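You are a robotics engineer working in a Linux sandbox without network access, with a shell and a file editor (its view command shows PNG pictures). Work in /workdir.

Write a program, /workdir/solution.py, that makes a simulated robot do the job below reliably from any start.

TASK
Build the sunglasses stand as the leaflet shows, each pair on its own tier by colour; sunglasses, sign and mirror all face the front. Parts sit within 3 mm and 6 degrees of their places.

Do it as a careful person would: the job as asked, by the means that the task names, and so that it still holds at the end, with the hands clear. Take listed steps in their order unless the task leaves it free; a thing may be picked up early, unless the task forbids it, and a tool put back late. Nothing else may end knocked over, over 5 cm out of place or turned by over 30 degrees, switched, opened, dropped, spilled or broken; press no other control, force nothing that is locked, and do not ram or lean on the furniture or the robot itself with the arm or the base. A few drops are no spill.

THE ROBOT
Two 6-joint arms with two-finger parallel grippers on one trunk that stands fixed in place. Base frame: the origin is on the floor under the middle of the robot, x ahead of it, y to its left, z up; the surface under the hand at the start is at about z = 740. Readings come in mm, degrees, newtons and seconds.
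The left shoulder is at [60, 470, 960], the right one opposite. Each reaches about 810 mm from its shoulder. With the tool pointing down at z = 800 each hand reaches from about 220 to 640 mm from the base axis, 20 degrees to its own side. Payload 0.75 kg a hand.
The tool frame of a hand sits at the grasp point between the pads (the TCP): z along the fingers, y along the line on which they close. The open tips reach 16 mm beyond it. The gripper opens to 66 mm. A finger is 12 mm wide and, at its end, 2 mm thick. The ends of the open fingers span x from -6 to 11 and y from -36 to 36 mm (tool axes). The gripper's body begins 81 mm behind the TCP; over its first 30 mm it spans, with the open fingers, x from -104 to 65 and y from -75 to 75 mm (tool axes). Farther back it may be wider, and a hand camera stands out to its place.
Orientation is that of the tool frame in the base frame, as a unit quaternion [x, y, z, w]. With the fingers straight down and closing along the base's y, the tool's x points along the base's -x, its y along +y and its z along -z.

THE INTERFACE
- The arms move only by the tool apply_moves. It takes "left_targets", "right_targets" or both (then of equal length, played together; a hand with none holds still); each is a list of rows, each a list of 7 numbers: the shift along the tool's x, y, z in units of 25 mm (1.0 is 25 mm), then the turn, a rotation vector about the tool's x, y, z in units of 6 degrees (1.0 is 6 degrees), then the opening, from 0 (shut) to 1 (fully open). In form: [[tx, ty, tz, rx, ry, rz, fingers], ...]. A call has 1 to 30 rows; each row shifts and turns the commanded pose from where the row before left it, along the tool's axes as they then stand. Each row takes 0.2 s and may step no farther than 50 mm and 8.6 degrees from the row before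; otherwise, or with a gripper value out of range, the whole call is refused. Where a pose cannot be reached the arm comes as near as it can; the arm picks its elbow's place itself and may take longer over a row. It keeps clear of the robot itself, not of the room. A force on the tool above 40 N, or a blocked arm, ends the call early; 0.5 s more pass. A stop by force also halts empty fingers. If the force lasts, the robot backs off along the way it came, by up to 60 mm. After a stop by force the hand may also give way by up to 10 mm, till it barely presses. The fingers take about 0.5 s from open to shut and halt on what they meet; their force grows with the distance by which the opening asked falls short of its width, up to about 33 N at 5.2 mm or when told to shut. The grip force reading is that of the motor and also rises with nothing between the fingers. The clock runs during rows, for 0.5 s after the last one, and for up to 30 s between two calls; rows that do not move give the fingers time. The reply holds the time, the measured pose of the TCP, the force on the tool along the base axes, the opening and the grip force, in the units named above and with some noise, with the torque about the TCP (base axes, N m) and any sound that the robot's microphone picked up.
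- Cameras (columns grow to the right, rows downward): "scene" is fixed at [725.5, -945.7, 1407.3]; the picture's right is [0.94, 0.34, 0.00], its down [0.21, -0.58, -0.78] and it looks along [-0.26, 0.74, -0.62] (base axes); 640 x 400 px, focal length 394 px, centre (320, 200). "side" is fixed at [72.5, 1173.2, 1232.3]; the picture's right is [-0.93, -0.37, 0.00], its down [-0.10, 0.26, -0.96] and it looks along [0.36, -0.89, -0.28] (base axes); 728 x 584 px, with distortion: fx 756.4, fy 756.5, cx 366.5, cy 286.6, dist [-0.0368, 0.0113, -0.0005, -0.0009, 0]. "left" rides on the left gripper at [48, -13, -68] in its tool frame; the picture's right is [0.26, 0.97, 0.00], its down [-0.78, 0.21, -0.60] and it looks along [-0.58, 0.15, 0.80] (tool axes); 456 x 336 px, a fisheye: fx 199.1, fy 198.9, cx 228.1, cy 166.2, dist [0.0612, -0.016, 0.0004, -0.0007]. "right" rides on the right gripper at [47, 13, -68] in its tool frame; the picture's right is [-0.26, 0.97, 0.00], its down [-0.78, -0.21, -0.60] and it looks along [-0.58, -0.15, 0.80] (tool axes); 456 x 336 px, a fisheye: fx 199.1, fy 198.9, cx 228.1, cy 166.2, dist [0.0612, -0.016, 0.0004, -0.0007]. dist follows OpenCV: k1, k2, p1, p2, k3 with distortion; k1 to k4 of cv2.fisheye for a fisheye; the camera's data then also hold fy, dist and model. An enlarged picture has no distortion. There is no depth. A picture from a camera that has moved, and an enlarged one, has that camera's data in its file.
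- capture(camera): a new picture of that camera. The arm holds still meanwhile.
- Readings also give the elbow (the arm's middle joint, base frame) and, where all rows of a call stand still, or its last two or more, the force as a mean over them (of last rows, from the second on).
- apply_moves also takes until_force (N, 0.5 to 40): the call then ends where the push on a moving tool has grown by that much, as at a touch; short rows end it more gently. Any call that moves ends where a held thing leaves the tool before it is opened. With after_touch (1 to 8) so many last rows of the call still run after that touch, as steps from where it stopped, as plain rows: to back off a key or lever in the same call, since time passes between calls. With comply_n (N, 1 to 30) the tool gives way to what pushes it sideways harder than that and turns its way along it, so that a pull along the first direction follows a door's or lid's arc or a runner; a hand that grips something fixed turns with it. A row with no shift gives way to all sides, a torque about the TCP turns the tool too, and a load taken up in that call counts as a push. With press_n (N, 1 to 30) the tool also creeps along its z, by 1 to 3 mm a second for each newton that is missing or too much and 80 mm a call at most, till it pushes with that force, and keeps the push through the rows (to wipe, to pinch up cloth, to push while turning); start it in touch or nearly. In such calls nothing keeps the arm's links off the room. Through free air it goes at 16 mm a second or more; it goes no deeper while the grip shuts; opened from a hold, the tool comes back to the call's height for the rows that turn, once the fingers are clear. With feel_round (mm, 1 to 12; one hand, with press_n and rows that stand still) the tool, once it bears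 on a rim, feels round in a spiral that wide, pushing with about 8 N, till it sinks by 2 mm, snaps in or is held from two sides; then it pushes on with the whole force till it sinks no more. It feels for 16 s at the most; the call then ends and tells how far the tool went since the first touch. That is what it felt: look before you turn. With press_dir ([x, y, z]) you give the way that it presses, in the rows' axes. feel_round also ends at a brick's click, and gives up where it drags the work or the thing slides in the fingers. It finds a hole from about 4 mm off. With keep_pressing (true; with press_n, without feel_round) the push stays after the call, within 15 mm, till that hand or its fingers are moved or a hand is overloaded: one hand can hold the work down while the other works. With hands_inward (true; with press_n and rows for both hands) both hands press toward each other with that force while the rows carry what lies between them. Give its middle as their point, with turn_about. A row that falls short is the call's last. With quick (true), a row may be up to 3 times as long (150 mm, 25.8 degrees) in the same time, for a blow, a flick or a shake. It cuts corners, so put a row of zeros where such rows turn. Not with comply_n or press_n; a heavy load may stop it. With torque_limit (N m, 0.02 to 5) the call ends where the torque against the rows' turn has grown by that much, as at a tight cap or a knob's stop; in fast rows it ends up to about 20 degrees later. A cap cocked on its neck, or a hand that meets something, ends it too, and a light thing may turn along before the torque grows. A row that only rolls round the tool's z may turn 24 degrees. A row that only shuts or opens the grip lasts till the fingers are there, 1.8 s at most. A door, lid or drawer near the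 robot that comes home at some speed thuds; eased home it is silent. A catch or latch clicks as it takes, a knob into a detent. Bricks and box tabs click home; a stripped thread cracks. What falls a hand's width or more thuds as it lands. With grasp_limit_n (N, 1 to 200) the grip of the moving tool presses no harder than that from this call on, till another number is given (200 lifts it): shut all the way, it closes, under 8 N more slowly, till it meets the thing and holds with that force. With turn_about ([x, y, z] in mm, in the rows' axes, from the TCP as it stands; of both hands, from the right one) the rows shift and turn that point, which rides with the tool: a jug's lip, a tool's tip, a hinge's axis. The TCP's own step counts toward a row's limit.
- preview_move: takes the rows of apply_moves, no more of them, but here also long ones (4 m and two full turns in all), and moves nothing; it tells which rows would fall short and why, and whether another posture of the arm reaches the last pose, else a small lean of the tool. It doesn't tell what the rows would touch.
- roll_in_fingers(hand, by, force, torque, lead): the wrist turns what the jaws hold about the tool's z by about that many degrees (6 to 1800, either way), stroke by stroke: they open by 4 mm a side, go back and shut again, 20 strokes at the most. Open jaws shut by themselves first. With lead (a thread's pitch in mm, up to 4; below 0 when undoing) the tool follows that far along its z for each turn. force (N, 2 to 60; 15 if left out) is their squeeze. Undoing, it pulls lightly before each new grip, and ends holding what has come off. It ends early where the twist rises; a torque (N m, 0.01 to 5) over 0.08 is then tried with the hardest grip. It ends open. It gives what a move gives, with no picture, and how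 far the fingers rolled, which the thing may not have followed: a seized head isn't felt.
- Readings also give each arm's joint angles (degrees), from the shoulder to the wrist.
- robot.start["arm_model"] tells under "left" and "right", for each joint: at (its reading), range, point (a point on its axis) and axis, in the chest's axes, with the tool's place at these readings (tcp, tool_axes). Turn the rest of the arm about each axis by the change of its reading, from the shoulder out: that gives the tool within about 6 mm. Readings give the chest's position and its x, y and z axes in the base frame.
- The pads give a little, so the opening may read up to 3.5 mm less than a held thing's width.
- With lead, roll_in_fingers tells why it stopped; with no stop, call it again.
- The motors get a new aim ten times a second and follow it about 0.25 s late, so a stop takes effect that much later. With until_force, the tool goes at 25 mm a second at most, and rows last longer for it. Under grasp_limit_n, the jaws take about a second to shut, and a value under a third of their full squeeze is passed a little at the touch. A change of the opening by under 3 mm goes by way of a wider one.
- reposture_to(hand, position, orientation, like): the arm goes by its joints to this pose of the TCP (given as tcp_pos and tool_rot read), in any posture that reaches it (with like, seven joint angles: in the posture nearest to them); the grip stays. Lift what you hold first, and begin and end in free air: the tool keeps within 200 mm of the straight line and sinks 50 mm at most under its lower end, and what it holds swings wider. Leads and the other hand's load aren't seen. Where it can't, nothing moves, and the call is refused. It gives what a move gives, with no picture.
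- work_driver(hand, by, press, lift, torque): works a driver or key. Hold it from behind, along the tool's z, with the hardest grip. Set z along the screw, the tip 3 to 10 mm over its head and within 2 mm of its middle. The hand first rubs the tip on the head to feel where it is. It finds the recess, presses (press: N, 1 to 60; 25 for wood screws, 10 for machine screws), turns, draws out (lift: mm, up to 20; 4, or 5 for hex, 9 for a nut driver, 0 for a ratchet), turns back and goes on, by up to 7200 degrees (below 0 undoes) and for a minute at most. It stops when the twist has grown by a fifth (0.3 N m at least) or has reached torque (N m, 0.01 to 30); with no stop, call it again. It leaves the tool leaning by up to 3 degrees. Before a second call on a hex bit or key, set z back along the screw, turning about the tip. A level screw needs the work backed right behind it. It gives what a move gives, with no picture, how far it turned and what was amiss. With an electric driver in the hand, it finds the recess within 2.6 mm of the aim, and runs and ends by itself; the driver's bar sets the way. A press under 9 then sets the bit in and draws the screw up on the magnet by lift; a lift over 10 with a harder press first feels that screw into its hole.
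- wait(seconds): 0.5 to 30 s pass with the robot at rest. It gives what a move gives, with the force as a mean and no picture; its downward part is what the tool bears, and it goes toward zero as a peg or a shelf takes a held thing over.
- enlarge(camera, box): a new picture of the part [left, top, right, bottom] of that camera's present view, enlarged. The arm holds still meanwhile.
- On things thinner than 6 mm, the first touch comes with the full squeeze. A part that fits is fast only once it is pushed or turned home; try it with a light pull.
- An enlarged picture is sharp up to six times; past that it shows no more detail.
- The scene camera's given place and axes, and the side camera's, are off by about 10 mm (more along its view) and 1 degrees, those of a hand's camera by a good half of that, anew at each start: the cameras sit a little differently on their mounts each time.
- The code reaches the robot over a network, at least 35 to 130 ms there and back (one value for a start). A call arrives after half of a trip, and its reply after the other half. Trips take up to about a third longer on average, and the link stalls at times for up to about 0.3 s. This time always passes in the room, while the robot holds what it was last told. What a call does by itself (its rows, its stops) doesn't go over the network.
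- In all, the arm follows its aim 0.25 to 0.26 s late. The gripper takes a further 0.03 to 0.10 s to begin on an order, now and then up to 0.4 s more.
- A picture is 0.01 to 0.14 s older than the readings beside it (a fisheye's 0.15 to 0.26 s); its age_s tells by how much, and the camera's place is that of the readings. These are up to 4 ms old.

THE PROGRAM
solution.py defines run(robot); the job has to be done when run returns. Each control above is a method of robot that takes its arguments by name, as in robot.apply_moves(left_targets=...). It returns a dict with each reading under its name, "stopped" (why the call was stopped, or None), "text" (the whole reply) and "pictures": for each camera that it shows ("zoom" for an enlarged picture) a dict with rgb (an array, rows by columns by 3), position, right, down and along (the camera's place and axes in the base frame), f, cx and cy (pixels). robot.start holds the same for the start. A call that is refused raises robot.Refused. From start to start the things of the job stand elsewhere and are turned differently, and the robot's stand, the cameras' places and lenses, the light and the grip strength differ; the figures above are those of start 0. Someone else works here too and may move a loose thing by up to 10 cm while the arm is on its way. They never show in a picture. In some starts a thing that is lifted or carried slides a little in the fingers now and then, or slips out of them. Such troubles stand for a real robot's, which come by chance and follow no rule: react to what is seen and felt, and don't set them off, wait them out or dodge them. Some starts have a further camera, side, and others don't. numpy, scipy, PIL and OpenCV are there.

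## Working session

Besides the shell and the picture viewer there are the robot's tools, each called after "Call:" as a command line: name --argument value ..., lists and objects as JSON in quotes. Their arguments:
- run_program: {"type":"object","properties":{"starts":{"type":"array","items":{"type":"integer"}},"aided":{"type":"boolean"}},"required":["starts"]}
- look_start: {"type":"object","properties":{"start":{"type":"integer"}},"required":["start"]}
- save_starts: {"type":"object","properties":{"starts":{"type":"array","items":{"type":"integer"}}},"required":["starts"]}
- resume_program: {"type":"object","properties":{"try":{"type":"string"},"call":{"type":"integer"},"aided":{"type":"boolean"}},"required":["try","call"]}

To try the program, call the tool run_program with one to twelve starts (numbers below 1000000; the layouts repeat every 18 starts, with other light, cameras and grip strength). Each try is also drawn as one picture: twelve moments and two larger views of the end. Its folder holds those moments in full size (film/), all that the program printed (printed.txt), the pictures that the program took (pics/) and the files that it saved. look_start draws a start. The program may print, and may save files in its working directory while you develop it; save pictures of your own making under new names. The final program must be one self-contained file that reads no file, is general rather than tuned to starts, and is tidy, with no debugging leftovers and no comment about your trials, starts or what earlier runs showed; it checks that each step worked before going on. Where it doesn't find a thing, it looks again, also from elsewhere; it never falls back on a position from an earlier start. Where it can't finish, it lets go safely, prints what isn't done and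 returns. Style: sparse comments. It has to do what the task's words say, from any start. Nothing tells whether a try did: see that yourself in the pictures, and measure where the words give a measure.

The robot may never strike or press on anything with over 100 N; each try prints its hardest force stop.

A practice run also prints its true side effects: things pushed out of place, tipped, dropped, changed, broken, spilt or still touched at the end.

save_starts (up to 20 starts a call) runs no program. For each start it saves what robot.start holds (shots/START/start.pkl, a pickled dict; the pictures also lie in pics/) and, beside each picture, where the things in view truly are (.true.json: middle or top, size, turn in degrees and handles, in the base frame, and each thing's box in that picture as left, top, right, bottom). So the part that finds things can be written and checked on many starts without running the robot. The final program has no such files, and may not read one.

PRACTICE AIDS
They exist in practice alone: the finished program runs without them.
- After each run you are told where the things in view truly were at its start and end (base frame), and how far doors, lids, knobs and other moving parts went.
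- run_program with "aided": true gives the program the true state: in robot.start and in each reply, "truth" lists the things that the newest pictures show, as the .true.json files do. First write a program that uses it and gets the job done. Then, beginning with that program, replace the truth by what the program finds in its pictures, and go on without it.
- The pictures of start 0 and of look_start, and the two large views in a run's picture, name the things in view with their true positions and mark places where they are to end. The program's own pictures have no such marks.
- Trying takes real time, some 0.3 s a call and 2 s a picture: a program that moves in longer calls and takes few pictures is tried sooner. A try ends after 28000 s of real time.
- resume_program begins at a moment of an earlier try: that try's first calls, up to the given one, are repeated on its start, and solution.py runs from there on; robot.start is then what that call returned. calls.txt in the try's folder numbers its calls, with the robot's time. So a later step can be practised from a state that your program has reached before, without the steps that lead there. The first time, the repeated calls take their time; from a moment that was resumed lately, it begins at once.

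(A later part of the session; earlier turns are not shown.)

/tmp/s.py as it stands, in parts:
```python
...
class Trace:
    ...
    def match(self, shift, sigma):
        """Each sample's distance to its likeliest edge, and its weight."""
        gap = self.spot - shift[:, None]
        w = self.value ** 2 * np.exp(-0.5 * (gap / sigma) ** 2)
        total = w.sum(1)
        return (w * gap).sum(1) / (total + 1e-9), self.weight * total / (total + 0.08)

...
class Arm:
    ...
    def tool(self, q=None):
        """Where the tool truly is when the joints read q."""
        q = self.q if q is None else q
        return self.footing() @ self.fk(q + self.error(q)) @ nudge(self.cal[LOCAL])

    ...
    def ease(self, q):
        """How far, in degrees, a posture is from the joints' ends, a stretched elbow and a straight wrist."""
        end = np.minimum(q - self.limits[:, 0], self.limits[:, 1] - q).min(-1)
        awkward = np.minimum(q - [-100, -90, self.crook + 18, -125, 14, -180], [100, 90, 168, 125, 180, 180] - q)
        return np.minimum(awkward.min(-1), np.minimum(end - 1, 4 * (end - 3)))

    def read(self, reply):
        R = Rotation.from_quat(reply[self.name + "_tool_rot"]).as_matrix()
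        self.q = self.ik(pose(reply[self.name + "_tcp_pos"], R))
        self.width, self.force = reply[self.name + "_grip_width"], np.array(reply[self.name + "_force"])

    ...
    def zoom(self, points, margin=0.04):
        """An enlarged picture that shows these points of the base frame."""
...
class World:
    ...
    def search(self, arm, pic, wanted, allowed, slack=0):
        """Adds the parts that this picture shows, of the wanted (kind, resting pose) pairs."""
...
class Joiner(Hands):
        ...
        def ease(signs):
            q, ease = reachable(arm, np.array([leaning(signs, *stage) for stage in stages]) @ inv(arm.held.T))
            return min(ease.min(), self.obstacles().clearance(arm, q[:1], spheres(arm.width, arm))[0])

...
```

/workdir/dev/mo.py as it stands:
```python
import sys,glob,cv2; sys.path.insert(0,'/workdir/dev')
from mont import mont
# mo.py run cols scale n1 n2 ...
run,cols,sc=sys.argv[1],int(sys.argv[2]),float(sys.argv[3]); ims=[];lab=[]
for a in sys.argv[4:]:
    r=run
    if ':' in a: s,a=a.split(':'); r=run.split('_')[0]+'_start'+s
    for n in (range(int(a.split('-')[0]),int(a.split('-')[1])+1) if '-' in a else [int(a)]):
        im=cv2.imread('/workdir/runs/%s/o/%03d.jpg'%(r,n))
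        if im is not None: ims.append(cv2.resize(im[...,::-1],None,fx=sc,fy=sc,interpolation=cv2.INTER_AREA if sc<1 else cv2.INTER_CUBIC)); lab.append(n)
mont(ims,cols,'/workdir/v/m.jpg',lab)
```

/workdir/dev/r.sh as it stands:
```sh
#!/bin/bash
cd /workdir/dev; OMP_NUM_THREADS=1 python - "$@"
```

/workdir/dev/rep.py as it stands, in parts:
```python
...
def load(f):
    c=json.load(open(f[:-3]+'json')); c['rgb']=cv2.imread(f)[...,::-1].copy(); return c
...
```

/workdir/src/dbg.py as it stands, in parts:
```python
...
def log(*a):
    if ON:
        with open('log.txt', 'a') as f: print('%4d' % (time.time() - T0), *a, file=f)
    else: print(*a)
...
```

View /workdir/v/m.jpg

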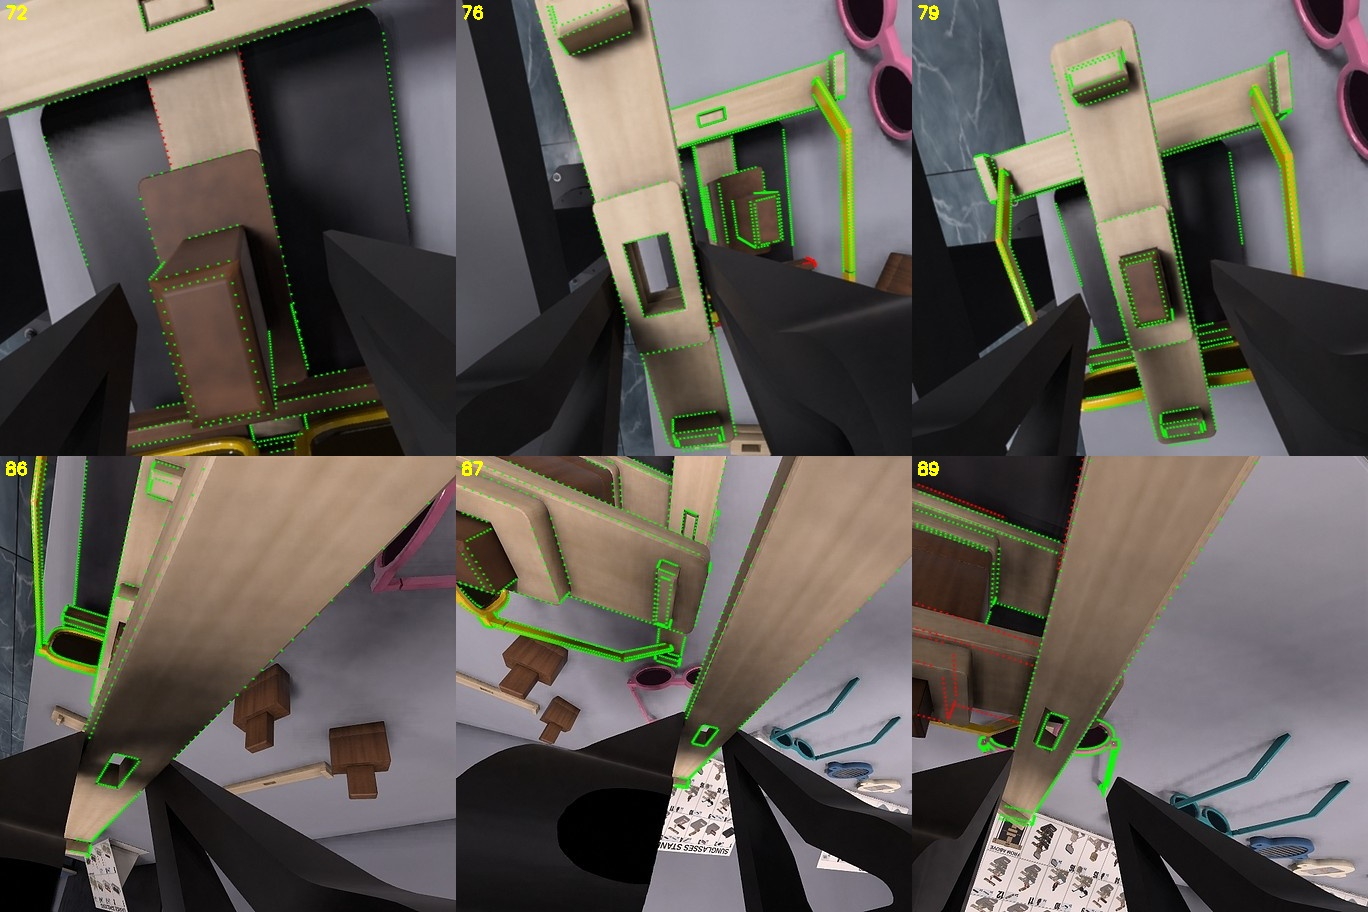

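```bash
cd /workdir; cat src/dbg.py | sed -n 1,66p | grep -n "def checkpoint" -A16; cat > dev/tries.py <<'EOF'
import glob,re,sys,collections
rows=[]
for f in sorted(glob.glob('/workdir/runs/04[1-9]_start*/log.txt')+glob.glob('/workdir/runs/03[4578]_start*/log.txt')):
    cur=None
    for l in open(f):
        m=re.search(r'GRASP (.*?) (left|right) (\d+) .* tilt (\S+)',l)
        if m: cur=[f.split('/')[-2],m[1],m[2],float(m[4]),0]; rows.append(cur)
        m=re.search(r'PASS (.*?) (left|right) ',l)
        if m: cur=[f.split('/')[-2],m[1],'pass from '+m[2],999,0]; rows.append(cur)
        if re.match(r'\s*\d+\s+try ',l) and cur: cur[4]+=1
st=collections.defaultdict(list)
for r in rows:
    if r[4] and r[1] in('temple bar','grooved bar','beam','post'): st[r[1],r[3]].append(r[4])
for k in sorted(st): print(k,len(st[k]),round(sum(st[k])/len(st[k]),2),sorted(st[k])[-4:])
print([r for r in rows if r[4]>5])
EOF
python dev/tries.py
```

```text
46:def checkpoint(job, label=''):
47-    if not ON: return
48-    robot = job.arms[0].robot; shapes = [p.shape for p in job.parts]
49-    mis = job.mishaps; job.mishaps = None
50-    for a in job.arms: a.robot = None
51-    tell = [p.telling for p in job.parts]
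52-    for p in job.parts: p.shape = p.telling = None
53-    os.makedirs('ck', exist_ok=True); pickle.dump(job, open('ck/%d.pkl' % CALLS[0], 'wb'))
54-    job.mishaps = mis
55-    for a in job.arms: a.robot = robot
56-    for p, s, t in zip(job.parts, shapes, tell): p.shape, p.telling = s, t
57-    log('CHECKPOINT', CALLS[0], label)
58-def restore(robot, run, call):
59-    import c_parts
60-    job = pickle.load(open('/workdir/runs/%s/ck/%d.pkl' % (run, call), 'rb')); CALLS[0] = call
61-    for a in job.arms: a.robot = Counted(robot) if robot else None
62-    job.mishaps = (c_parts.Trouble, ValueError) + ((robot.Refused,) if robot else ())
('beam', -45.0) 6 1.0 [1, 1, 1, 1]
('beam', -36.0) 5 1.0 [1, 1, 1, 1]
('beam', -9.0) 1 1.0 [1]
('beam', 0.0) 105 1.26 [3, 3, 5, 5]
('beam', 9.0) 59 1.47 [4, 5, 5, 6]
('beam', 18.0) 48 1.06 [1, 2, 2, 2]
('beam', 27.0) 24 1.79 [2, 2, 3, 15]
('beam', 36.0) 10 1.1 [1, 1, 1, 2]
('beam', 45.0) 8 1.0 [1, 1, 1, 1]
('grooved bar', -45.0) 7 1.86 [1, 2, 3, 4]
('grooved bar', -36.0) 9 2.33 [2, 3, 3, 5]
('grooved bar', -27.0) 7 3.14 [2, 2, 6, 8]
('grooved bar', -18.0) 5 1.8 [1, 2, 2, 3]
('grooved bar', -9.0) 3 1.67 [1, 2, 2]
('grooved bar', 0.0) 119 1.67 [6, 7, 8, 24]
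('grooved bar', 9.0) 21 1.1 [1, 1, 2, 2]
('grooved bar', 18.0) 33 1.36 [2, 2, 4, 4]
('grooved bar', 27.0) 23 1.09 [1, 1, 2, 2]
('grooved bar', 34.0) 1 1.0 [1]
('grooved bar', 36.0) 24 1.25 [1, 3, 3, 3]
('grooved bar', 45.0) 11 1.45 [2, 2, 2, 2]
('grooved bar', 999) 2 1.5 [1, 2]
('post', -63.0) 1 1.0 [1]
('post', -54.0) 3 1.0 [1, 1, 1]
('post', -45.0) 3 1.0 [1, 1, 1]
('post', -36.0) 1 2.0 [2]
('post', -27.0) 8 1.12 [1, 1, 1, 2]
('post', -18.0) 4 1.25 [1, 1, 1, 2]
('post', -9.0) 9 1.11 [1, 1, 1, 2]
('post', 0.0) 105 1.24 [3, 3, 4, 4]
('post', 9.0) 24 1.42 [2, 3, 3, 4]
('post', 18.0) 35 1.17 [2, 2, 2, 3]
('post', 27.0) 26 1.19 [1, 2, 3, 3]
('post', 36.0) 20 1.25 [2, 2, 2, 2]
('post', 45.0) 20 1.25 [2, 2, 2, 3]
('post', 54.0) 2 1.0 [1, 1]
('temple bar', -27.0) 2 1.5 [1, 2]
('temple bar', -18.0) 1 1.0 [1]
('temple bar', -9.0) 3 3.67 [1, 1, 9]
('temple bar', 0.0) 88 1.44 [5, 5, 6, 6]
('temple bar', 9.0) 27 1.3 [2, 2, 2, 5]
('temple bar', 18.0) 55 1.16 [2, 2, 2, 3]
('temple bar', 27.0) 27 1.22 [2, 2, 2, 4]
('temple bar', 36.0) 33 1.09 [1, 1, 2, 3]
('temple bar', 45.0) 2 1.0 [1, 1]
('temple bar', 999) 30 4.2 [4, 17, 24, 48]
[['034_start198', 'temple bar', 'right', -9.0, 9], ['034_start199', 'mirror', 'left', 45.0, 32], ['035_start210', 'beam', 'right', 9.0, 6], ['037_start214', 'teal sunglasses', 'left', 18.0, 12], ['037_start214', 'temple bar', 'pass from right', 999, 48], ['037_start220', 'cap', 'right', 45.0, 6], ['037_start222', 'teal sunglasses', 'left', 27.0, 6], ['038_start221', 'grooved bar', 'right', -0.0, 6], ['038_start228', 'grooved bar', 'left', -0.0, 24], ['038_start229', 'grooved bar', 'right', 0.0, 8], ['038_start231', 'mirror', 'left', 36.0, 8], ['038_start234', 'temple bar', 'right', -0.0, 6], ['041_start236', 'grooved bar', 'right', 0.0, 7], ['041_start242', 'pink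 sunglasses', 'pass from left', 999, 8], ['041_start244', 'beam', 'right', 27.0, 15], ['043_start255', 'grooved bar', 'right', -27.0, 8], ['046_start272', 'grooved bar', 'right', -27.0, 6], ['046_start274', 'temple bar', 'pass from right', 999, 17], ['046_start276', 'temple bar', 'pass from right', 999, 24], ['046_start278', 'temple bar', 'right', 0.0, 6]]
```

```bash
cd /workdir; dev/r.sh <<'EOF'
from fake import *
import glob,re,pickle,os
for f in sorted(glob.glob('/workdir/runs/04[1-9]_start*/log.txt')+glob.glob('/workdir/runs/03[4578]_start*/log.txt')):
    run=f.split('/')[-2]; L=open(f).read().split('\n'); out=[];cur=None
    for l in L:
        if 'GRASP' in l: cur=None
        if 'PASS temple bar' in l: cur=[None,0,[]]; out.append(cur)
        m=re.search(r'CHECKPOINT (\d+) enter',l)
        if m and cur and cur[0] is None: cur[0]=int(m[1])
        if re.match(r'\s*\d+\s+try ',l) and cur: cur[1]+=1
        m=re.search(r'carry T \[\s*(\S+)\s+(\S+)',l)
        if m and cur and not cur[2]: cur[2]=[m[1],m[2]]
    for c,n,t in out:
        if c is None: continue
        try: job=pickle.load(open('/workdir/runs/%s/ck/%d.pkl'%(run,c),'rb'))
        except Exception as e: print(run,c,n,'?',type(e)); continue
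        arm=[a for a in job.arms if a.held][0]; T=arm.tool()
        print(run,c,'tries',n,arm.name,'tilt %.0f'%np.degrees(np.arctan2(T[2,0],-T[2,2])),'ease %.0f'%arm.ease(arm.q),T[:3,3].round(),arm.q.round(),t)
EOF
```

```text
034_start196 405 tries 1 left tilt -26 ease 36 [330. 107. 905.] [-44.  34.  75. -20.  89. 130.] ['0.', '-0.1']
034_start196 548 tries 1 left tilt 17 ease 31 [332. 110. 980.] [-47.  26.  71. -13.  94. -56.] ['-0.3', '0.7']
035_start209 358 tries 4 left tilt -28 ease 36 [369.  70. 908.] [-61.  23.  92.  32.  50. -69.] ['1.8', '-0.1']
035_start209 516 tries 2 left tilt 36 ease 35 [362.  70. 979.] [-65.  17.  91.  40.  56. 106.] ['1.6', '-0.2']
037_start214 1656 tries 48 left tilt 17 ease 28 [363.  99. 983.] [-45.  32.  63. -13.  97. -53.] ['4.8', '2.4']
037_start222 581 tries 1 left tilt 26 ease 36 [343.  83. 978.] [-64.  16.  89.  26.  67. 112.] ['0.1', '-0.5']
038_start214 420 tries 1 left tilt -27 ease 38 [352. 103. 906.] [-62.  20.  98.  31.  55. -88.] ['-0.4', '-1.3']
038_start214 583 tries 2 left tilt 17 ease 42 [345. 105. 980.] [-58.  15.  87.  17.  70. 107.] ['-2.4', '-0.7']
038_start227 472 tries 1 left tilt -28 ease 36 [354.  71. 983.] [-64.  18.  86.  29.  63. -68.] ['0.4', '-1.2']
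038_start232 506 tries 1 left tilt 15 ease 26 [361.  84. 980.] [-47.  34.  56. -12.  99. -58.] ['-0.1', '-0.2']
041_start240 484 tries 1 left tilt 26 ease 36 [343.  71. 981.] [-64.  17.  86.  26.  68. 113.] ['-0.6', '0.2']
041_start245 477 tries 2 left tilt -27 ease 36 [353.  71. 982.] [-64.  18.  85.  29.  64. -68.] ['1.3', '-0.1']
041_start247 473 tries 1 left tilt 36 ease 32 [331.  67. 980.] [-68.  15.  93.  38.  61. 104.] ['0.1', '0.']
043_start256 151 tries 4 left tilt -27 ease 31 [327. 140. 828.] [ -63.   23.  111.   41.   45. -100.] ['-0.3', '0.9']
043_start256 305 tries 1 left tilt -27 ease 37 [332. 141. 905.] [-42.  29.  82. -18.  88. 134.] ['0.1', '-0.1']
043_start256 451 tries 1 left tilt 27 ease 26 [336. 141. 979.] [-41.  26.  74. -19.  99. -50.] ['0.1', '-0.2']
043_start258 187 tries 1 left tilt -27 ease 27 [353. 112. 828.] [-61.  25. 107.  38.  41. -83.] ['-0.', '0.4']
043_start258 328 tries 1 left tilt 26 ease 27 [361. 113. 902.] [-43.  40.  64. -17.  98. -37.] ['-0.6', '-0.']
043_start258 483 tries 1 left tilt 27 ease 38 [346. 112. 977.] [-62.  11.  96.  27.  63. 113.] ['1.', '0.7']
044_start263 207 tries 2 left tilt -27 ease 27 [345. 119. 823.] [-45.  44.  73. -12.  85. 146.] ['0.5', '-0.7']
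044_start263 345 tries 1 left tilt -27 ease 32 [339. 114. 903.] [-62.  15. 106.  34.  46. -74.] ['0.9', '0.2']
044_start263 484 tries 1 left tilt 36 ease 34 [331. 119. 981.] [-66.   6. 105.  41.  54. 103.] ['-1.4', '-0.1']
046_start274 163 tries 1 left tilt -27 ease 32 [315. 129. 828.] [ -65.   23.  110.   40.   46. -101.] ['-1.8', '-0.1']
046_start274 324 tries 17 left tilt -28 ease 35 [317. 128. 903.] [-65.  15. 107.  34.  55. -93.] ['-2.5', '-0.8']
046_start276 197 tries 1 left tilt -27 ease 28 [349. 116. 826.] [-44.  43.  74. -18.  86. 146.] ['-0.3', '-0.2']
046_start276 331 tries 1 left tilt 26 ease 29 [353. 115. 903.] [-43.  37.  69. -17.  96. -38.] ['0.3', '0.2']
046_start276 471 tries 24 left tilt 27 ease 38 [337. 117. 976.] [-62.  10.  98.  26.  64. 111.] ['0.6', '0.4']
046_start281 220 tries 1 left tilt -27 ease 27 [343. 119. 827.] [-45.  43.  73. -12.  85. 147.] ['-0.4', '0.3']
046_start281 365 tries 1 left tilt -27 ease 28 [345. 117. 905.] [-45.  38.  66. -12.  97. 143.] ['-0.3', '-1.4']
046_start281 513 tries 1 left tilt -27 ease 38 [339. 119. 984.] [-62.   8.  99.  29.  59. -66.] ['-0.2', '0.2']
```

```bash
cd /workdir; n=$(grep -n "CHECKPOINT 471" runs/046_start276/log.txt | head -1 | cut -d: -f1); sed -n "$((n-14)),\$p" runs/046_start276/log.txt | cut -c1-150 | grep -v "at grip\|CHECKP\|  carry   " | head -64;  sed -n "$((n+200)),\$p" runs/046_start276/log.txt | cut -c1-100 | grep "try \|TROUBLE\|RESULT\|PARK\|GRASP\|tenon" | head -50
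```

```text
 723 L123 r tbar[0.71 0.59 0.99 n282 s0.3]
 723   held [ 1.1 -0.   0.6  0.   0.2 -0.2]
 724 PASS temple bar right 33 gap 25.0 [ 326.3  115.6 1033.5] at [0.  0.  7.5]
 728 L124 r tbar[0.74 0.59 0.99 n290 s0.3]
 731 L125 l tbar[0.66 0.54 0.96 n305 s0.2] beam[0.36 0.28 0.96 n165 s0.6] !post[0.00 0.00 0.00 n0 s0.0] tbar[0.55 0.51 0.95 n288 s1.1] !beam[0.40 0.42
 734 L126 l tbar[0.64 0.56 0.96 n284 s2.6] beam[0.35 0.28 0.96 n149 s0.5] !post[0.00 0.00 0.00 n0 s0.0] tbar[0.56 0.52 0.95 n282 s0.7] !beam[0.40 0.43
 737   width 23.1 24
 743 L127 l tbar[0.67 0.57 0.97 n240 s1.2] beam[0.40 0.31 0.97 n149 s1.9] !post[0.00 0.00 0.00 n0 s0.0] tbar[0.56 0.52 0.95 n268 s1.7] !beam[0.41 0.43
 751 L128 l tbar[0.62 0.58 0.95 n236 s1.4] beam[0.39 0.27 0.98 n459 s1.3] post[0.48 0.47 0.81 n125 s0.5] teal[0.67 0.63 0.77 n319 s1.2] tbar[0.65 0.54
 754 L129 l tbar[0.66 0.55 0.96 n240 s0.3] beam[0.56 0.54 0.99 n180 s1.2] post[0.56 0.52 0.73 n92 s0.5] !tbar[0.00 0.00 0.00 n0 s0.0] teal[0.68 0.65 0
 759   carry T [ 0.6  0.4  0.1 -0.2 -0.  -0.4] [0.5 0.  1.3]
 760   carry T [ 1.3  0.5  2.3 -0.3 -0.4  0.1] [0.5 0.5 5.2]
 762   carry T [ 0.9  1.1  1.7 -0.   0.1  0.1] [-2.5  6.4  3.6]
 762   home 1.7
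 763   tenon 0.22
 763   try 0 False [0. 0.] [ 0.1 -0.1]
 768 L130 l tbar[0.66 0.56 0.97 n239 s0.4] beam[0.57 0.55 0.99 n176 s0.6] post[0.56 0.52 0.86 n92 s0.7] !tbar[0.00 0.00 0.00 n0 s0.0] teal[0.67 0.65 0
 770   carry T [ 0.4 -0.7  1.6 -0.1 -0.  -0.1] [ 0.2 -0.9  2.4]
 773   carry T [ 1.6  0.2  2.  -0.3 -0.3  0.2] [ 0.  -0.1  4.9]
 774   carry T [ 1.7  1.4  1.2 -0.1 -0.2  0. ] [0.1 1.4 5.2]
 774   home 1.2
 775   tenon 0.21
 775   try 1 False [-0.   0.4] [0.5 0. ]
 779 L131 l tbar[0.63 0.56 0.97 n232 s0.4] beam[0.55 0.51 0.98 n173 s0.7] post[0.57 0.54 0.87 n92 s0.6] !tbar[0.00 0.00 0.00 n0 s0.0] teal[0.68 0.65 0
 783   carry T [-0.5  0.2  0.6 -0.1  0.2 -0.1] [ 0.2 -0.5  1.6]
 785   carry T [ 0.4  1.6  1.7 -0.2 -0.2  0.2] [-0.1  2.9  4.9]
 785   home 1.7
 786   tenon 0.24
 786   try 2 False [-0.9  0.5] [-0.6  0.7]
 790 L132 l tbar[0.62 0.56 0.96 n237 s0.4] beam[0.57 0.55 0.99 n178 s0.6] post[0.53 0.50 0.92 n88 s0.8] !tbar[0.00 0.00 0.00 n0 s0.0] teal[0.66 0.63 0
 793   carry T [ 0.1  0.6  0.2 -0.1  0.2  0.1] [-0.7 -0.1  2.7]
 794   carry T [ 1.7  1.3  1.9 -0.2 -0.1  0.3] [0.2 0.4 4.9]
 794   home 1.9
 796   tenon 0.26
 796   try 3 False [-0.6 -0.9] [-0.6 -1.4]
 801 L133 l tbar[0.61 0.57 0.96 n237 s0.4] beam[0.37 0.26 0.98 n462 s1.5] post[0.50 0.46 0.64 n124 s0.4] teal[0.66 0.61 0.77 n315 s1.1] tbar[0.67 0.54
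 805 L134 l tbar[0.65 0.54 0.96 n235 s0.1] beam[0.56 0.53 0.98 n171 s1.3] post[0.59 0.54 0.84 n70 s0.7] !tbar[0.00 0.00 0.00 n0 s0.0] teal[0.66 0.63 0
 809   carry T [-0.5  0.5  0.1  0.1  0.2 -0.1] [-0.3 -0.5  2. ]
 811   carry T [ 2.5  2.2  1.6 -0.3 -0.5  0.4] [1.2 1.  6.9]
 811   home 1.6
 812   tenon 0.23
 812   try 4 False [0.8 0.9] [0.7 1.2]
 816 L135 l tbar[0.61 0.56 0.97 n237 s0.4] beam[0.56 0.54 0.99 n188 s0.8] post[0.56 0.54 0.92 n92 s0.7] !tbar[0.00 0.00 0.00 n0 s0.0] teal[0.68 0.66 0
 819   carry T [ 1.2  0.2  2.7 -0.1 -0.1  0. ] [-0.7  0.2  3.8]
 819   try 5 False [ 1.2 -0.9] [ 1.5 -1.3]
 824 L136 l tbar[0.61 0.55 0.96 n236 s0.1] beam[0.50 0.39 0.99 n179 s1.2] post[0.62 0.57 0.87 n78 s0.6] !tbar[0.00 0.00 0.00 n0 s0.0] teal[0.66 0.64 0
 826   carry T [ 1.5  0.6  3.3 -0.2 -0.3  0.1] [-0.1  0.4  4.6]
 826   try 6 False [-1.8  0.5] [-2.3 -0. ]
 831 L137 l tbar[0.61 0.55 0.97 n237 s0.1] beam[0.52 0.45 0.98 n171 s0.8] post[0.56 0.53 0.92 n92 s0.9] !tbar[0.00 0.00 0.00 n0 s0.0] teal[0.68 0.65 0
 835   carry T [ 0.7 -0.3  0.2  0.1 -0.1 -0.3] [ 1.  -1.   2.2]
 837   carry T [ 2.   1.4  2.3  0.1 -0.3 -0. ] [-1.6  3.8  2.4]
 839   carry T [ 2.2  1.4  1.8 -0.1 -0.2  0.2] [-0.6  1.2  6.7]
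 839   home 1.8
 840   tenon 0.28
 840   try 7 False [-0.7  1.9] [-0.8  1.7]
 844 L138 l tbar[0.62 0.57 0.94 n240 s0.5] beam[0.38 0.26 0.98 n471 s1.3] post[0.49 0.47 0.63 n122 s0.5] teal[0.66 0.61 0.76 n316 s1.2] tbar[0.65 0.53
 848 L139 l tbar[0.62 0.54 0.97 n237 s0.2] beam[0.54 0.52 0.98 n175 s0.9] post[0.60 0.56 0.78 n73 s0.7] tbar[0.67 0.50 0.75 n32 s0.2] teal[0.65 0.63 0
 852   carry T [ 1.  -0.2  3.5  0.1 -0.3 -0.3] [-2.1  0.8  5.3]
 852   try 8 False [1.6 0.5] [1.8 0.6]
 856 L140 l tbar[0.61 0.54 0.96 n238 s0.2] beam[0.53 0.40 0.97 n172 s0.6] post[0.59 0.55 0.85 n74 s0.5] tbar[0.61 0.50 0.75 n31 s0.4] teal[0.66 0.64 0
 861   carry T [ 1.1  0.9  2.7  0.3 -0.2 -0. ] [ 0.1 -0.3  3.2]
 861   try 9 False [-0.7 -1.5] [-0.3 -1.4]
 865 L141 l tbar[0.62 0.55 0.96 n237 s0.1] beam[0.54 0.52 0.99 n181 s0.5] post[0.52 0.49 0.83 n92 s0.8] !tbar[0.00 0.00 0.00 n0 s0.0] teal[0.67 0.65 0
 868   carry T [ 0.8  0.8 -0.1 -0.2 -0.2  0.2] [-0.5 -0.3  2.4]
 989   tenon 0.29
 989   try 6 False [-1.1  1.5] [-1.   1.5]
 995   try 7 False [ 0.3 -1.5] [ 0.2 -1.2]
1013   tenon 0.17
1013   try 8 False [1.6 1.1] [2.2 1. ]
1024   tenon 0.26
1024   try 9 False [-2.1  0.1] [-2.9  0.4]
1030   try 10 False [-0.  -1.9] [ 0.4 -2.1]
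1043   tenon 0.30
1043   try 11 False [0.3 2.1] [0.4 1.4]
1045 TROUBLE the temple bar does not go in 
1048 PARK temple bar [382.7 251.4] 32 19.0 327.0
1064 GRASP temple bar left 118 [380.9 251.6 740. ] tilt 9.0 skew 0 at [0.  0.  7.5]
1088   tenon 0.96
1088   try 0 True [0. 0.] [ 0.2 -0.4]
1091   RESULT temple bar True 0.67 0.66 [ 0.4 -0.4  0.3  0.  -0.1  1.5]
1093   tenon 0.99
1094 GRASP grooved bar right 129 [ 658.7 -298.7  740. ] tilt 27.0 skew -20 at [ 0. -0.  9.]
1107 PARK grooved bar [ 631.7 -293.6] 28 181.0 -243.0
1115 GRASP grooved bar right 123 [ 631.3 -293.8  740. ] tilt 9.0 skew 0 at [0. 0. 9.]
1142   tenon 1.30
1142   try 0 True [0. 0.] [-1.6 -0.2]
1146   RESULT grooved bar True 0.63 0.56 [ 0.5 -0.3  0.8  0.   0.1  0. ]
1147   tenon 1.36
1148 GRASP pink sunglasses left 198 [517.7 135.  740. ] tilt 18.0 skew 0 at [-3.5  0.  31. ]
1180   try 0 True [0. 0.] [0. 0.]
1183   RESULT pink sunglasses True 0.56 0.43 [-0.7  0.2  0.4 -0.3 -0.2 -0.2]
1185 GRASP post left 136 [618.7  81.4 739.9] tilt 36.0 skew 0 at [ 0.  0. 40.]
1220   try 0 True [0. 0.] [-0.4 -0. ]
1224   RESULT post True 0.54 0.46 [-0.3 -0.8  0.6 -0.3 -0.6  0. ]
1226 GRASP cap right 176 [ 474.7 -361.   739.9] tilt 36.0 skew 0 at [ 0.  0. 40.]
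1259   try 0 True [0. 0.] [ 0.2 -0.8]
1264   RESULT cap True 0.64 0.73 [-0.3 -0.2  0.3  0.3  0.2  0.1]
1265 GRASP mirror left 64 [609.2 282.2 758.1] tilt 36.0 skew 0 at [ 0.  0. 50.]
1326   try 0 True [0. 0.] [0. 0.]
1329   RESULT mirror True 0.55 0.56 [-0.6  0.4 -0.4 -0.5 -0.1 -0. ]
```

```bash
cd /workdir; ls runs/046_start276/pics | grep png | sed -n '1,3p'; grep -n "enlarge" runs/046_start276/calls.txt | awk -F: '$1>=468 && $1<=530' | cut -c1-100; sed -n 1,30p dev/rev.py | head -5; grep -n "def zooms" -A8 dev/fake.py; grep -n "def picture" -A8 dev/fake.py
```

```text
000_left.png
000_right.png
000_scene.png
468:468 736.8 s enlarge
471:471 740.6 s enlarge
478:478 747.6 s enlarge
481:481 750.6 s enlarge
487:487 756.6 s enlarge
490:490 759.7 s enlarge
495:495 764.5 s enlarge
498:498 767.3 s enlarge
503:503 772.3 s enlarge
506:506 775.4 s enlarge
509:509 779.0 s enlarge
514:514 784.1 s enlarge
517:517 787.0 s enlarge
523:523 793.5 s enlarge
529:529 799.9 s enlarge
from fake import *
import re, sys, io, contextlib
def review(run, mode):
    log=open('/workdir/runs/%s/log.txt'%run).read().split('\n')
    i=[k for k,l in enumerate(log) if 'CHECKPOINT' in l and 'review' in l][0]
```

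```bash
cd /workdir; ls runs/046_start276/pics | grep "png" | awk -F_ '{print $1}' | sed -n '1,12p' | tr '\n' ' '; python - <<'EOF'
import glob,cv2,numpy as np
run='runs/046_start276'
calls=[int(l.split()[0]) for l in open(run+'/calls.txt') if 'enlarge' in l]
pics=sorted(glob.glob(run+'/pics/*zoom.png')); print(len(calls),len(pics))
ims=[cv2.imread(pics[calls.index(c)]) for c in (471,478,487,495)]
print([i.shape for i in ims])
H=480
cv2.imwrite('v/m.jpg',np.hstack([cv2.resize(i,(int(i.shape[1]*H/i.shape[0]),H)) for i in ims]))
EOF
```

```text
000 000 000 000 002 004 006 009 015 017 020 022 240 240
[(456, 456, 3), (456, 456, 3), (456, 456, 3), (456, 456, 3)]
```

View /workdir/v/m.jpg

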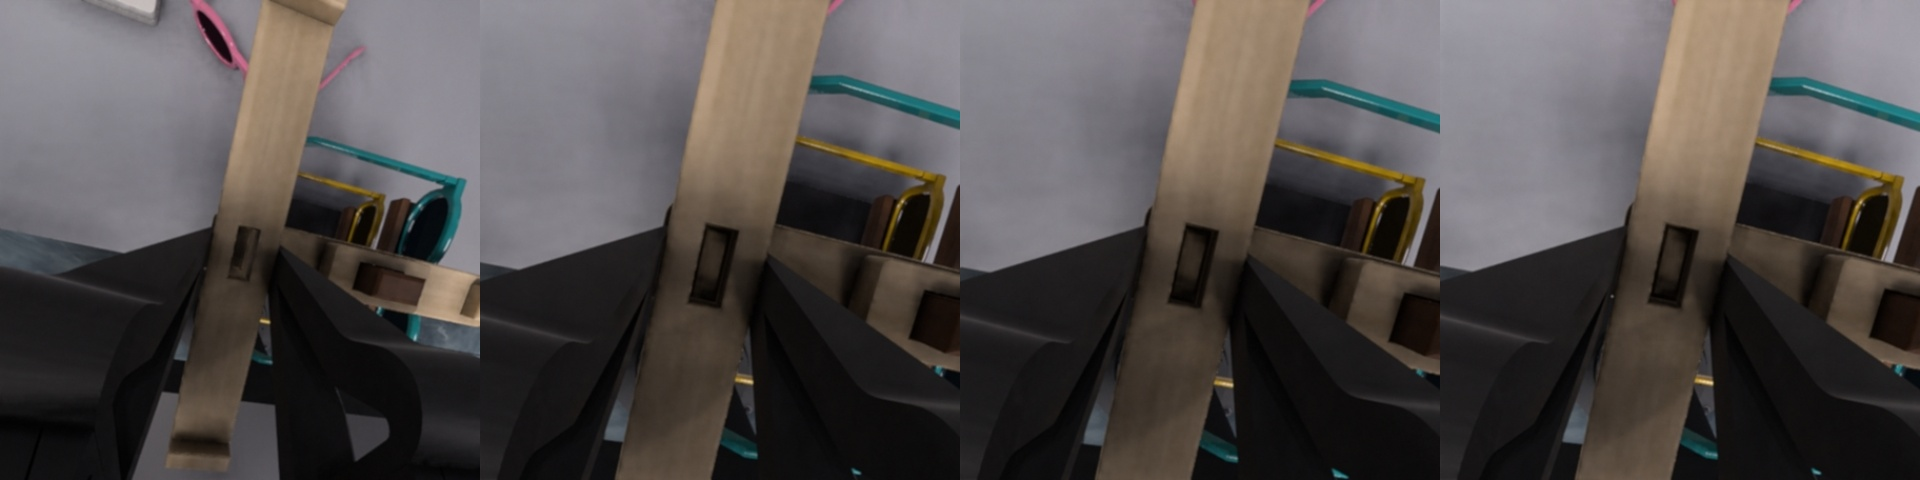

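```bash
cd /workdir; python dev/mo.py 046_start276 2 1.7 128 129; cp v/m.jpg v/m1.jpg; grep -n '"beam"\|def beam\|def temple\|"temple bar"' -A5 src/c_parts.py | sed -n 1,50p
```

```text
11:def beam():
12-    shape = Shape().block(0, 0, 0, 12, 28, 160, 4, 0.3, OAK).block(0, 0, 12, 24, 24, 48, 2, 0.3, OAK)
13-    for y in (-65, 65):
14-        shape.tenon(y, 12, 21.3, 18, 7, OAK)
15-    return shape.hole(0, 0, 24, 12.9, 22.9, OAK).hole(0, 0, 0, 12.9, 22.9, OAK, -Z).done()
16-
--
18:def temple_bar():
19-    shape = Shape().block(0, 0, 0, 10, 166, 24, 0.8, 0.8, OAK).hole(0, 0, 10, 18.6, 7.6, OAK)
20-    for x in (-79.5, 79.5):
21-        shape.block(x, 0, 10, 17, 7, 24, 0.8, 0.8, OAK)
22-    return shape.hole(0, 0, 0, 18.6, 7.6, OAK, -Z).done()
23-
--
50:def temple(kind, shape, T=np.eye(4)):
51-    tint, half = STYLES[kind][:2]
52-    root, bend, tip = app(T, [(0, 0, half + 11), (0, 93, half + 11), (0, 130, 1.5)])
53-    return shape.rod(root, bend, 3.2, 8, 1.3, tint).rod(bend, tip, 3.2, 8, 1.3, tint, True)
54-
55-
--
109:SHAPES = {"plinth": plinth(), "beam": beam(), "temple bar": temple_bar(), "grooved bar": grooved_bar(),
110-          "post": post(), "cap": cap(), "sign": sign(), "mirror": mirror(), "holder": holder(), "leaflet": leaflet(),
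111-          **{kind: sunglasses(kind) for kind in STYLES}}
112-FRONTS = {kind: sunglasses(kind, None) for kind in STYLES}
113-TEMPLES = {kind: temple(kind, Shape(0.25)).done() for kind in STYLES}
114:COUNT = {kind: 3 if kind in ("beam", "temple bar", "grooved bar", "post") else 1 for kind in SHAPES}
115-FIXTURES = ("holder", "leaflet")
116-HOLDER_TOP = 18.0
117-TABS = {"sign": np.array([40, 2.5]), "mirror": np.array([18, 3])}
118-SLOTS = {"sign": pose((0, -25, HOLDER_TOP)), "mirror": pose((0, 25, HOLDER_TOP))}
119-
--
126:        steps += [("beam", core, top, 38), ("temple bar", n, (0, 65, 12), 9), ("grooved bar", n, (0, -65, 12), 9),
127-                  (colour + " sunglasses", n + 2, (0, 0, 10), 5), ("post", core, top + 24 * Z, 14)]
128-        core, top = n + 4, 54 * Z
129-    return steps + [("cap", core, top, 38), ("mirror", core + 1, (0, 0, 53.5), 10)]
130-
131-
```

View /workdir/v/m1.jpg

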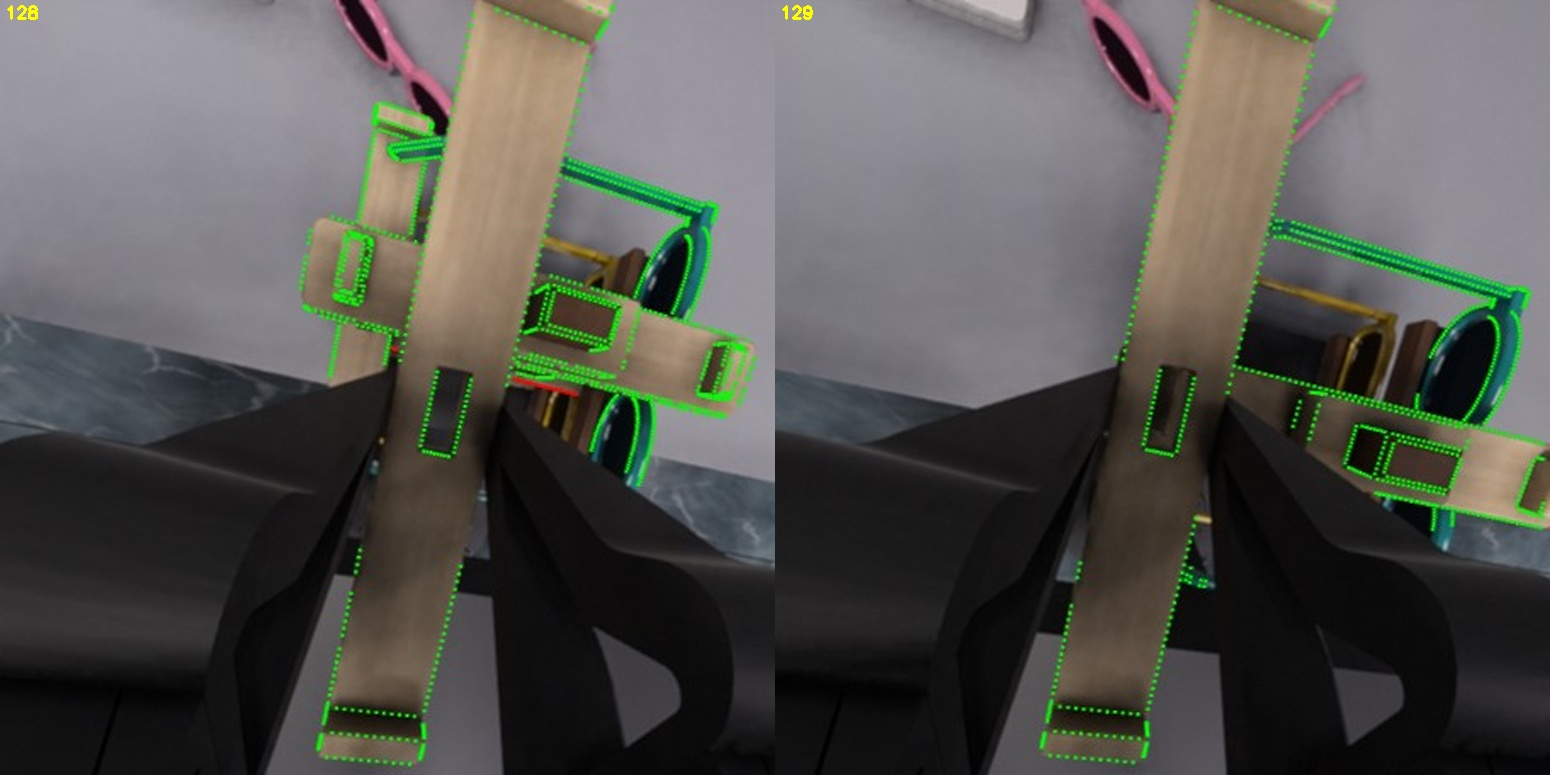

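```bash
cd /workdir; n=$(grep -n "fingers missed the temple" runs/046_start274/log.txt | head -1 | cut -d: -f1); sed -n "$((n-8)),$((n+22))p" runs/046_start274/log.txt | cut -c1-220; grep -n "def fit_hinged" -B62 src/f_world.py | sed -n 1,66p
```

```text
 826 L125 l tbar[0.40 0.26 0.86 n248 s2.3] !beam[0.37 0.14 0.98 n82 s2.4] post[0.61 0.48 0.95 n28 s1.0] !tbar[0.00 0.00 0.00 n0 s0.0] beam[0.60 0.38 0.98 n110 s1.2] !plinth[0.70 0.50 0.97 n22 s0.4] pink[0.56 0.53 0.68 n2
 827   RESULT temple bar True 0.40 0.47 [-1.1  1.   2.1 -0.5  0.4  1.8]
 827   tenon 0.08
 830 L126 l tbar[0.40 0.24 0.89 n246 s1.8] !beam[0.30 0.14 0.96 n91 s2.2] post[0.73 0.51 0.98 n26 s0.8] !tbar[0.00 0.00 0.00 n0 s0.0] beam[0.58 0.36 0.98 n111 s0.9] !plinth[0.09 0.33 0.94 n22 s0.1] pink[0.55 0.48 0.84 n4
 831   RESULT temple bar True 0.40 0.47 [-0.9  0.6  1.8 -0.7  0.2  1.7]
 833   tenon 0.04
 834   at grip [-1.   0.4  0.9]
 835   width 9.0 24
 836 TROUBLE the fingers missed the temple bar 
 839 GRASP temple bar left 40 [320.3 128.7 870.1] tilt -0.0 skew 0 at [0.  0.  7.5]
 844 L127 l tbar[0.41 0.35 0.74 n201 s3.6] beam[0.48 0.42 0.98 n333 s3.9] post[0.45 0.43 0.78 n154 s2.7] !tbar[0.00 0.00 0.00 n0 s0.0] yellow[0.65 0.53 0.87 n260 s2.3] beam[0.74 0.24 0.90 n119 s0.6] plinth[0.42 0.38 0.97
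 847 L128 l !tbar[0.24 0.14 0.74 n300 s2.5] beam[0.52 0.31 0.99 n287 s1.1] post[0.41 0.42 0.94 n72 s1.0] tbar[0.63 0.52 0.91 n52 s3.7] yellow[0.67 0.51 0.79 n228 s1.7] beam[0.68 0.49 0.88 n111 s2.6] !plinth[0.00 0.00 0.0
 847   forget temple bar [319.6 130.5 868.9]
 849   found 
 849   tried tbar[224.  62.][0.48 0.17 0.99] tbar[213.  69.][0.42 0.18 0.99] tbar[242.  73.][0.41 0.16 0.98] tbar[208.  80.][0.31 0.15 0.98] tbar[228.  75.][0.39 0.16 0.67] tbar[230.  84.][0.44 0.16 0.98] tbar[208.  60.]
 849 TROUBLE the temple bar has gone 
 853 L129 l tbar[0.59 0.17 0.99 n215 s0.5] beam[0.68 0.45 0.88 n65 s0.8] yellow[0.63 0.61 0.69 n500 s1.1] plinth[0.65 0.50 0.89 n105 s0.7] !post[0.28 0.12 0.82 n82 s1.2] !beam[0.29 0.23 0.91 n248 s3.7] gbar[0.67 0.51 0.8
 853   found 
 853   tried tbar[514. 168.][0.39 0.10 0.97] tbar[520. 137.][0.40 0.11 0.96]
 856 L130 l tbar[0.71 0.65 0.98 n428 s1.0] beam[0.42 0.37 0.95 n125 s1.1] yellow[0.60 0.60 0.76 n383 s1.7] plinth[0.55 0.53 0.94 n96 s0.3] post[0.45 0.41 0.91 n143 s2.7] !beam[0.29 0.28 0.99 n500 s4.9] !gbar[0.00 0.09 0.
 857   found 
 857   tried 
 861 L131 l tbar[0.68 0.66 0.95 n383 s1.2] beam[0.64 0.58 0.95 n182 s1.0] yellow[0.42 0.33 0.47 n446 s0.9] plinth[0.56 0.49 0.94 n241 s1.7] post[0.53 0.43 0.79 n160 s1.0] beam[0.31 0.28 0.99 n500 s0.7] !gbar[0.25 0.26 0.
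 862   found 
 862   tried 
 865 L132 l beam[0.79 0.42 0.83 n85 s0.7] tbar[0.37 0.26 0.99 n320 s1.2] plinth[0.65 0.42 0.95 n111 s0.5] yellow[0.68 0.62 0.75 n500 s0.9] !post[0.40 0.10 0.75 n99 s0.7] gbar[0.70 0.52 0.73 n133 s0.2] !beam[0.34 0.21 0.9
 866   found 
 866   tried tbar[399. 162.][0.43 0.23 0.95] tbar[292. 143.][0.56 0.35 0.97] tbar[354. 154.][0.61 0.09 0.98] tbar[290. 152.][0.53 0.45 0.97] tbar[396. 160.][0.37 0.21 0.73] tbar[353. 164.][0.36 0.07 0.96] tbar[394. 170.]
 869 L133 l tbar[0.72 0.50 0.94 n143 s0.6] pink[0.62 0.56 0.59 n500 s1.4] teal[0.67 0.63 0.92 n400 s1.4] beam[0.51 0.34 0.65 n29 s0.8] !plinth[0.26 0.31 0.89 n22 s0.3] holder[0.36 0.37 0.98 n72 s0.6] !mirror[0.00 0.00 0.
 869   found 
 869   tried 
84-        kept *= np.exp(-(way / 50) ** 2 - way / 400 - 0.001)
85-        rows = np.arange(arm.span.start, arm.span.stop)
86-        local = rows[LOCAL]
87-        self.cov[local] *= kept
88-        self.cov[:, local] *= kept
89-        self.cov[local, local] += (1 - kept ** 2) * LOCAL_DOUBT ** 2
90-        self.cov[rows, rows] += (1 - kept ** 2) * (0.01 * CALIBRATION_DOUBT) ** 2
91-        arm.cal[LOCAL] *= kept
92-        arm.seen_from = arm.q
93-
94-    def predict(self, arm, part):
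95-        """A part's pose in an arm's camera, and how that depends on the filter's numbers."""
96-        link = np.zeros((6, len(self.cov)))
97-        if part.span:
98-            link[:, part.span] = np.eye(6)
99-        if part.hand is arm:
100-            T = inv(arm.eye()) @ part.T
101-            link[:, arm.span][:, MOUNT] = -adjoint(inv(T))
102-        else:
103-            T = inv(arm.camera()) @ part.T
104-            link[:, arm.span] = -adjoint(inv(part.T)) @ arm.sensitivity()
105-        return T, link
106-
107-    def absorb(self, arm, part, fit):
108-        total = np.zeros(len(self.cov))
109-        for _ in range(2):
110-            T, link = self.predict(arm, part)
111-            sight = unit(inv(T)[:3, 3] - part.shape.centre)
112-            floor = np.diag(MODEL_DOUBT ** 2)
113-            floor[:3, :3] += np.outer(sight, sight) * (0.003 * norm(T[:3, 3])) ** 2
114-            floor *= max(1, fit.strain / 2.5) ** 4
115-            shared = self.cov @ link.T
116-            gain = shared @ np.linalg.inv(np.eye(6) + fit.info @ (link @ shared + floor))
117-            step = gain @ (fit.info @ (twist(inv(T) @ fit.T) + link @ total) + fit.pull) - total
118-            total += step
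119-            for other in self.arms:
120-                other.cal += step[other.span]
121-            for other in self.parts:
122-                other.T = other.T @ nudge(step[other.span])
123-        self.cov -= gain @ fit.info @ shared.T
124-        self.cov = (self.cov + self.cov.T) / 2
125-        part.score = fit.score
126-
127-    def screens(self, arm, part):
128-        """The solids that may hide a part from an arm's camera, in that camera's frame."""
129-        view = inv(arm.camera())
130-        solids = [moved(fingers(other.width, -38 if other is arm else -60).screen, view @ other.tool())
131-                  for other in self.arms]
132-        target = app(view @ part.where(), part.shape.centre)
133-        for other in self.parts:
134-            T = view @ other.where()
135-            centre = app(T, other.shape.centre)
136-            along = np.clip(centre @ target / (target @ target), 0, 1)
137-            if other is not part and norm(centre - along * target) < other.shape.radius + along * part.shape.radius:
138-                solids.append(moved(other.shape.screen, T))
139-        return np.concatenate(solids)
140-
141-    def fit(self, arm, pic, part, extra=0.0):
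142-        T, link = self.predict(arm, part)
143-        cov = 2 * link @ self.cov @ link.T + np.diag((2 * MODEL_DOUBT) ** 2) + extra
144-        return Fit(pic, part.telling or part.shape, T, cov, self.screens(arm, part))
145-
146:    def fit_hinged(self, arm, pic, part, extra=0.0):
```

```bash
cd /workdir; cat > dev/ten.py <<'EOF'
import glob,re,collections
out=collections.defaultdict(list)
for f in sorted(glob.glob('/workdir/runs/04[1-9]_start*/log.txt')+glob.glob('/workdir/runs/03[4578]_start*/log.txt')):
    L=[l for l in open(f) if re.search(r'tenon|try |RESULT|GRASP|CHECKPOINT|  width',l)]
    for i,l in enumerate(L):
        if re.search(r'try \d+ True',l) and 'tenon' in L[i-1]:
            r=float(L[i-1].split()[-1]); kind=None; ok=True; after=[]
            for m in L[i+1:]:
                if 'RESULT' in m: kind=m.split('RESULT ')[1][:7]
                elif 'tenon' in m: after.append(float(m.split()[-1]))
                elif 'width' in m: ok=False; break
                else: break
            out[kind,ok].append((r,after[-1] if after else -1,f.split('/')[-2][-3:]))
for k in out:
    v=sorted(out[k]); print(k,len(v)); print('  held',[(a,b,c) for a,b,c in v[:26]]); print('  after',sorted(b for a,b,c in v)[:20])
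EOF
python dev/ten.py
```

```text
('temple ', True) 264
  held [(0.41, 0.9, '251'), (0.42, 0.99, '263'), (0.44, 0.97, '232'), (0.45, 0.82, '228'), (0.47, 1.01, '200'), (0.48, 0.88, '250'), (0.5, 0.9, '238'), (0.53, 1.0, '243'), (0.55, 1.05, '243'), (0.56, 0.85, '210'), (0.56, 0.88, '259'), (0.56, 0.89, '250'), (0.56, 0.9, '220'), (0.57, 0.93, '203'), (0.58, 0.84, '264'), (0.58, 0.86, '280'), (0.59, 0.89, '229'), (0.59, 0.92, '261'), (0.6, 0.86, '246'), (0.6, 1.03, '207'), (0.61, 0.95, '272'), (0.63, 0.91, '220'), (0.63, 0.92, '207'), (0.63, 0.93, '279'), (0.64, 0.83, '282'), (0.64, 0.86, '198')]
  after [0.81, 0.81, 0.81, 0.82, 0.82, 0.83, 0.83, 0.83, 0.84, 0.84, 0.84, 0.84, 0.84, 0.85, 0.85, 0.85, 0.85, 0.86, 0.86, 0.86]
('grooved', True) 264
  held [(0.85, 1.44, '242'), (0.88, 1.33, '263'), (0.97, 1.42, '273'), (0.97, 1.76, '250'), (1.01, 1.72, '265'), (1.02, 1.64, '272'), (1.03, 1.92, '250'), (1.06, 1.61, '246'), (1.12, 1.47, '220'), (1.13, 1.9, '266'), (1.15, 1.6, '200'), (1.16, 1.68, '196'), (1.17, 1.61, '244'), (1.18, 1.33, '238'), (1.21, 1.94, '255'), (1.22, 1.4, '273'), (1.22, 1.62, '243'), (1.22, 1.63, '279'), (1.23, 1.53, '272'), (1.23, 1.61, '232'), (1.24, 1.17, '204'), (1.24, 1.53, '259'), (1.24, 1.6, '212'), (1.24, 1.93, '225'), (1.25, 1.58, '254'), (1.25, 1.76, '254')]
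  after [0.99, 1.14, 1.16, 1.17, 1.25, 1.25, 1.33, 1.33, 1.34, 1.36, 1.36, 1.37, 1.4, 1.42, 1.42, 1.42, 1.42, 1.42, 1.42, 1.44]
('temple ', False) 10
  held [(0.42, 0.06, '274'), (0.42, 0.14, '274'), (0.43, -1, '274'), (0.47, 0.05, '274'), (0.48, 0.08, '274'), (0.49, 0.07, '274'), (0.52, 0.07, '274'), (0.56, 0.04, '274'), (0.56, 0.05, '274'), (0.83, -1, '221')]
  after [-1, -1, 0.04, 0.05, 0.05, 0.06, 0.07, 0.07, 0.08, 0.14]
```

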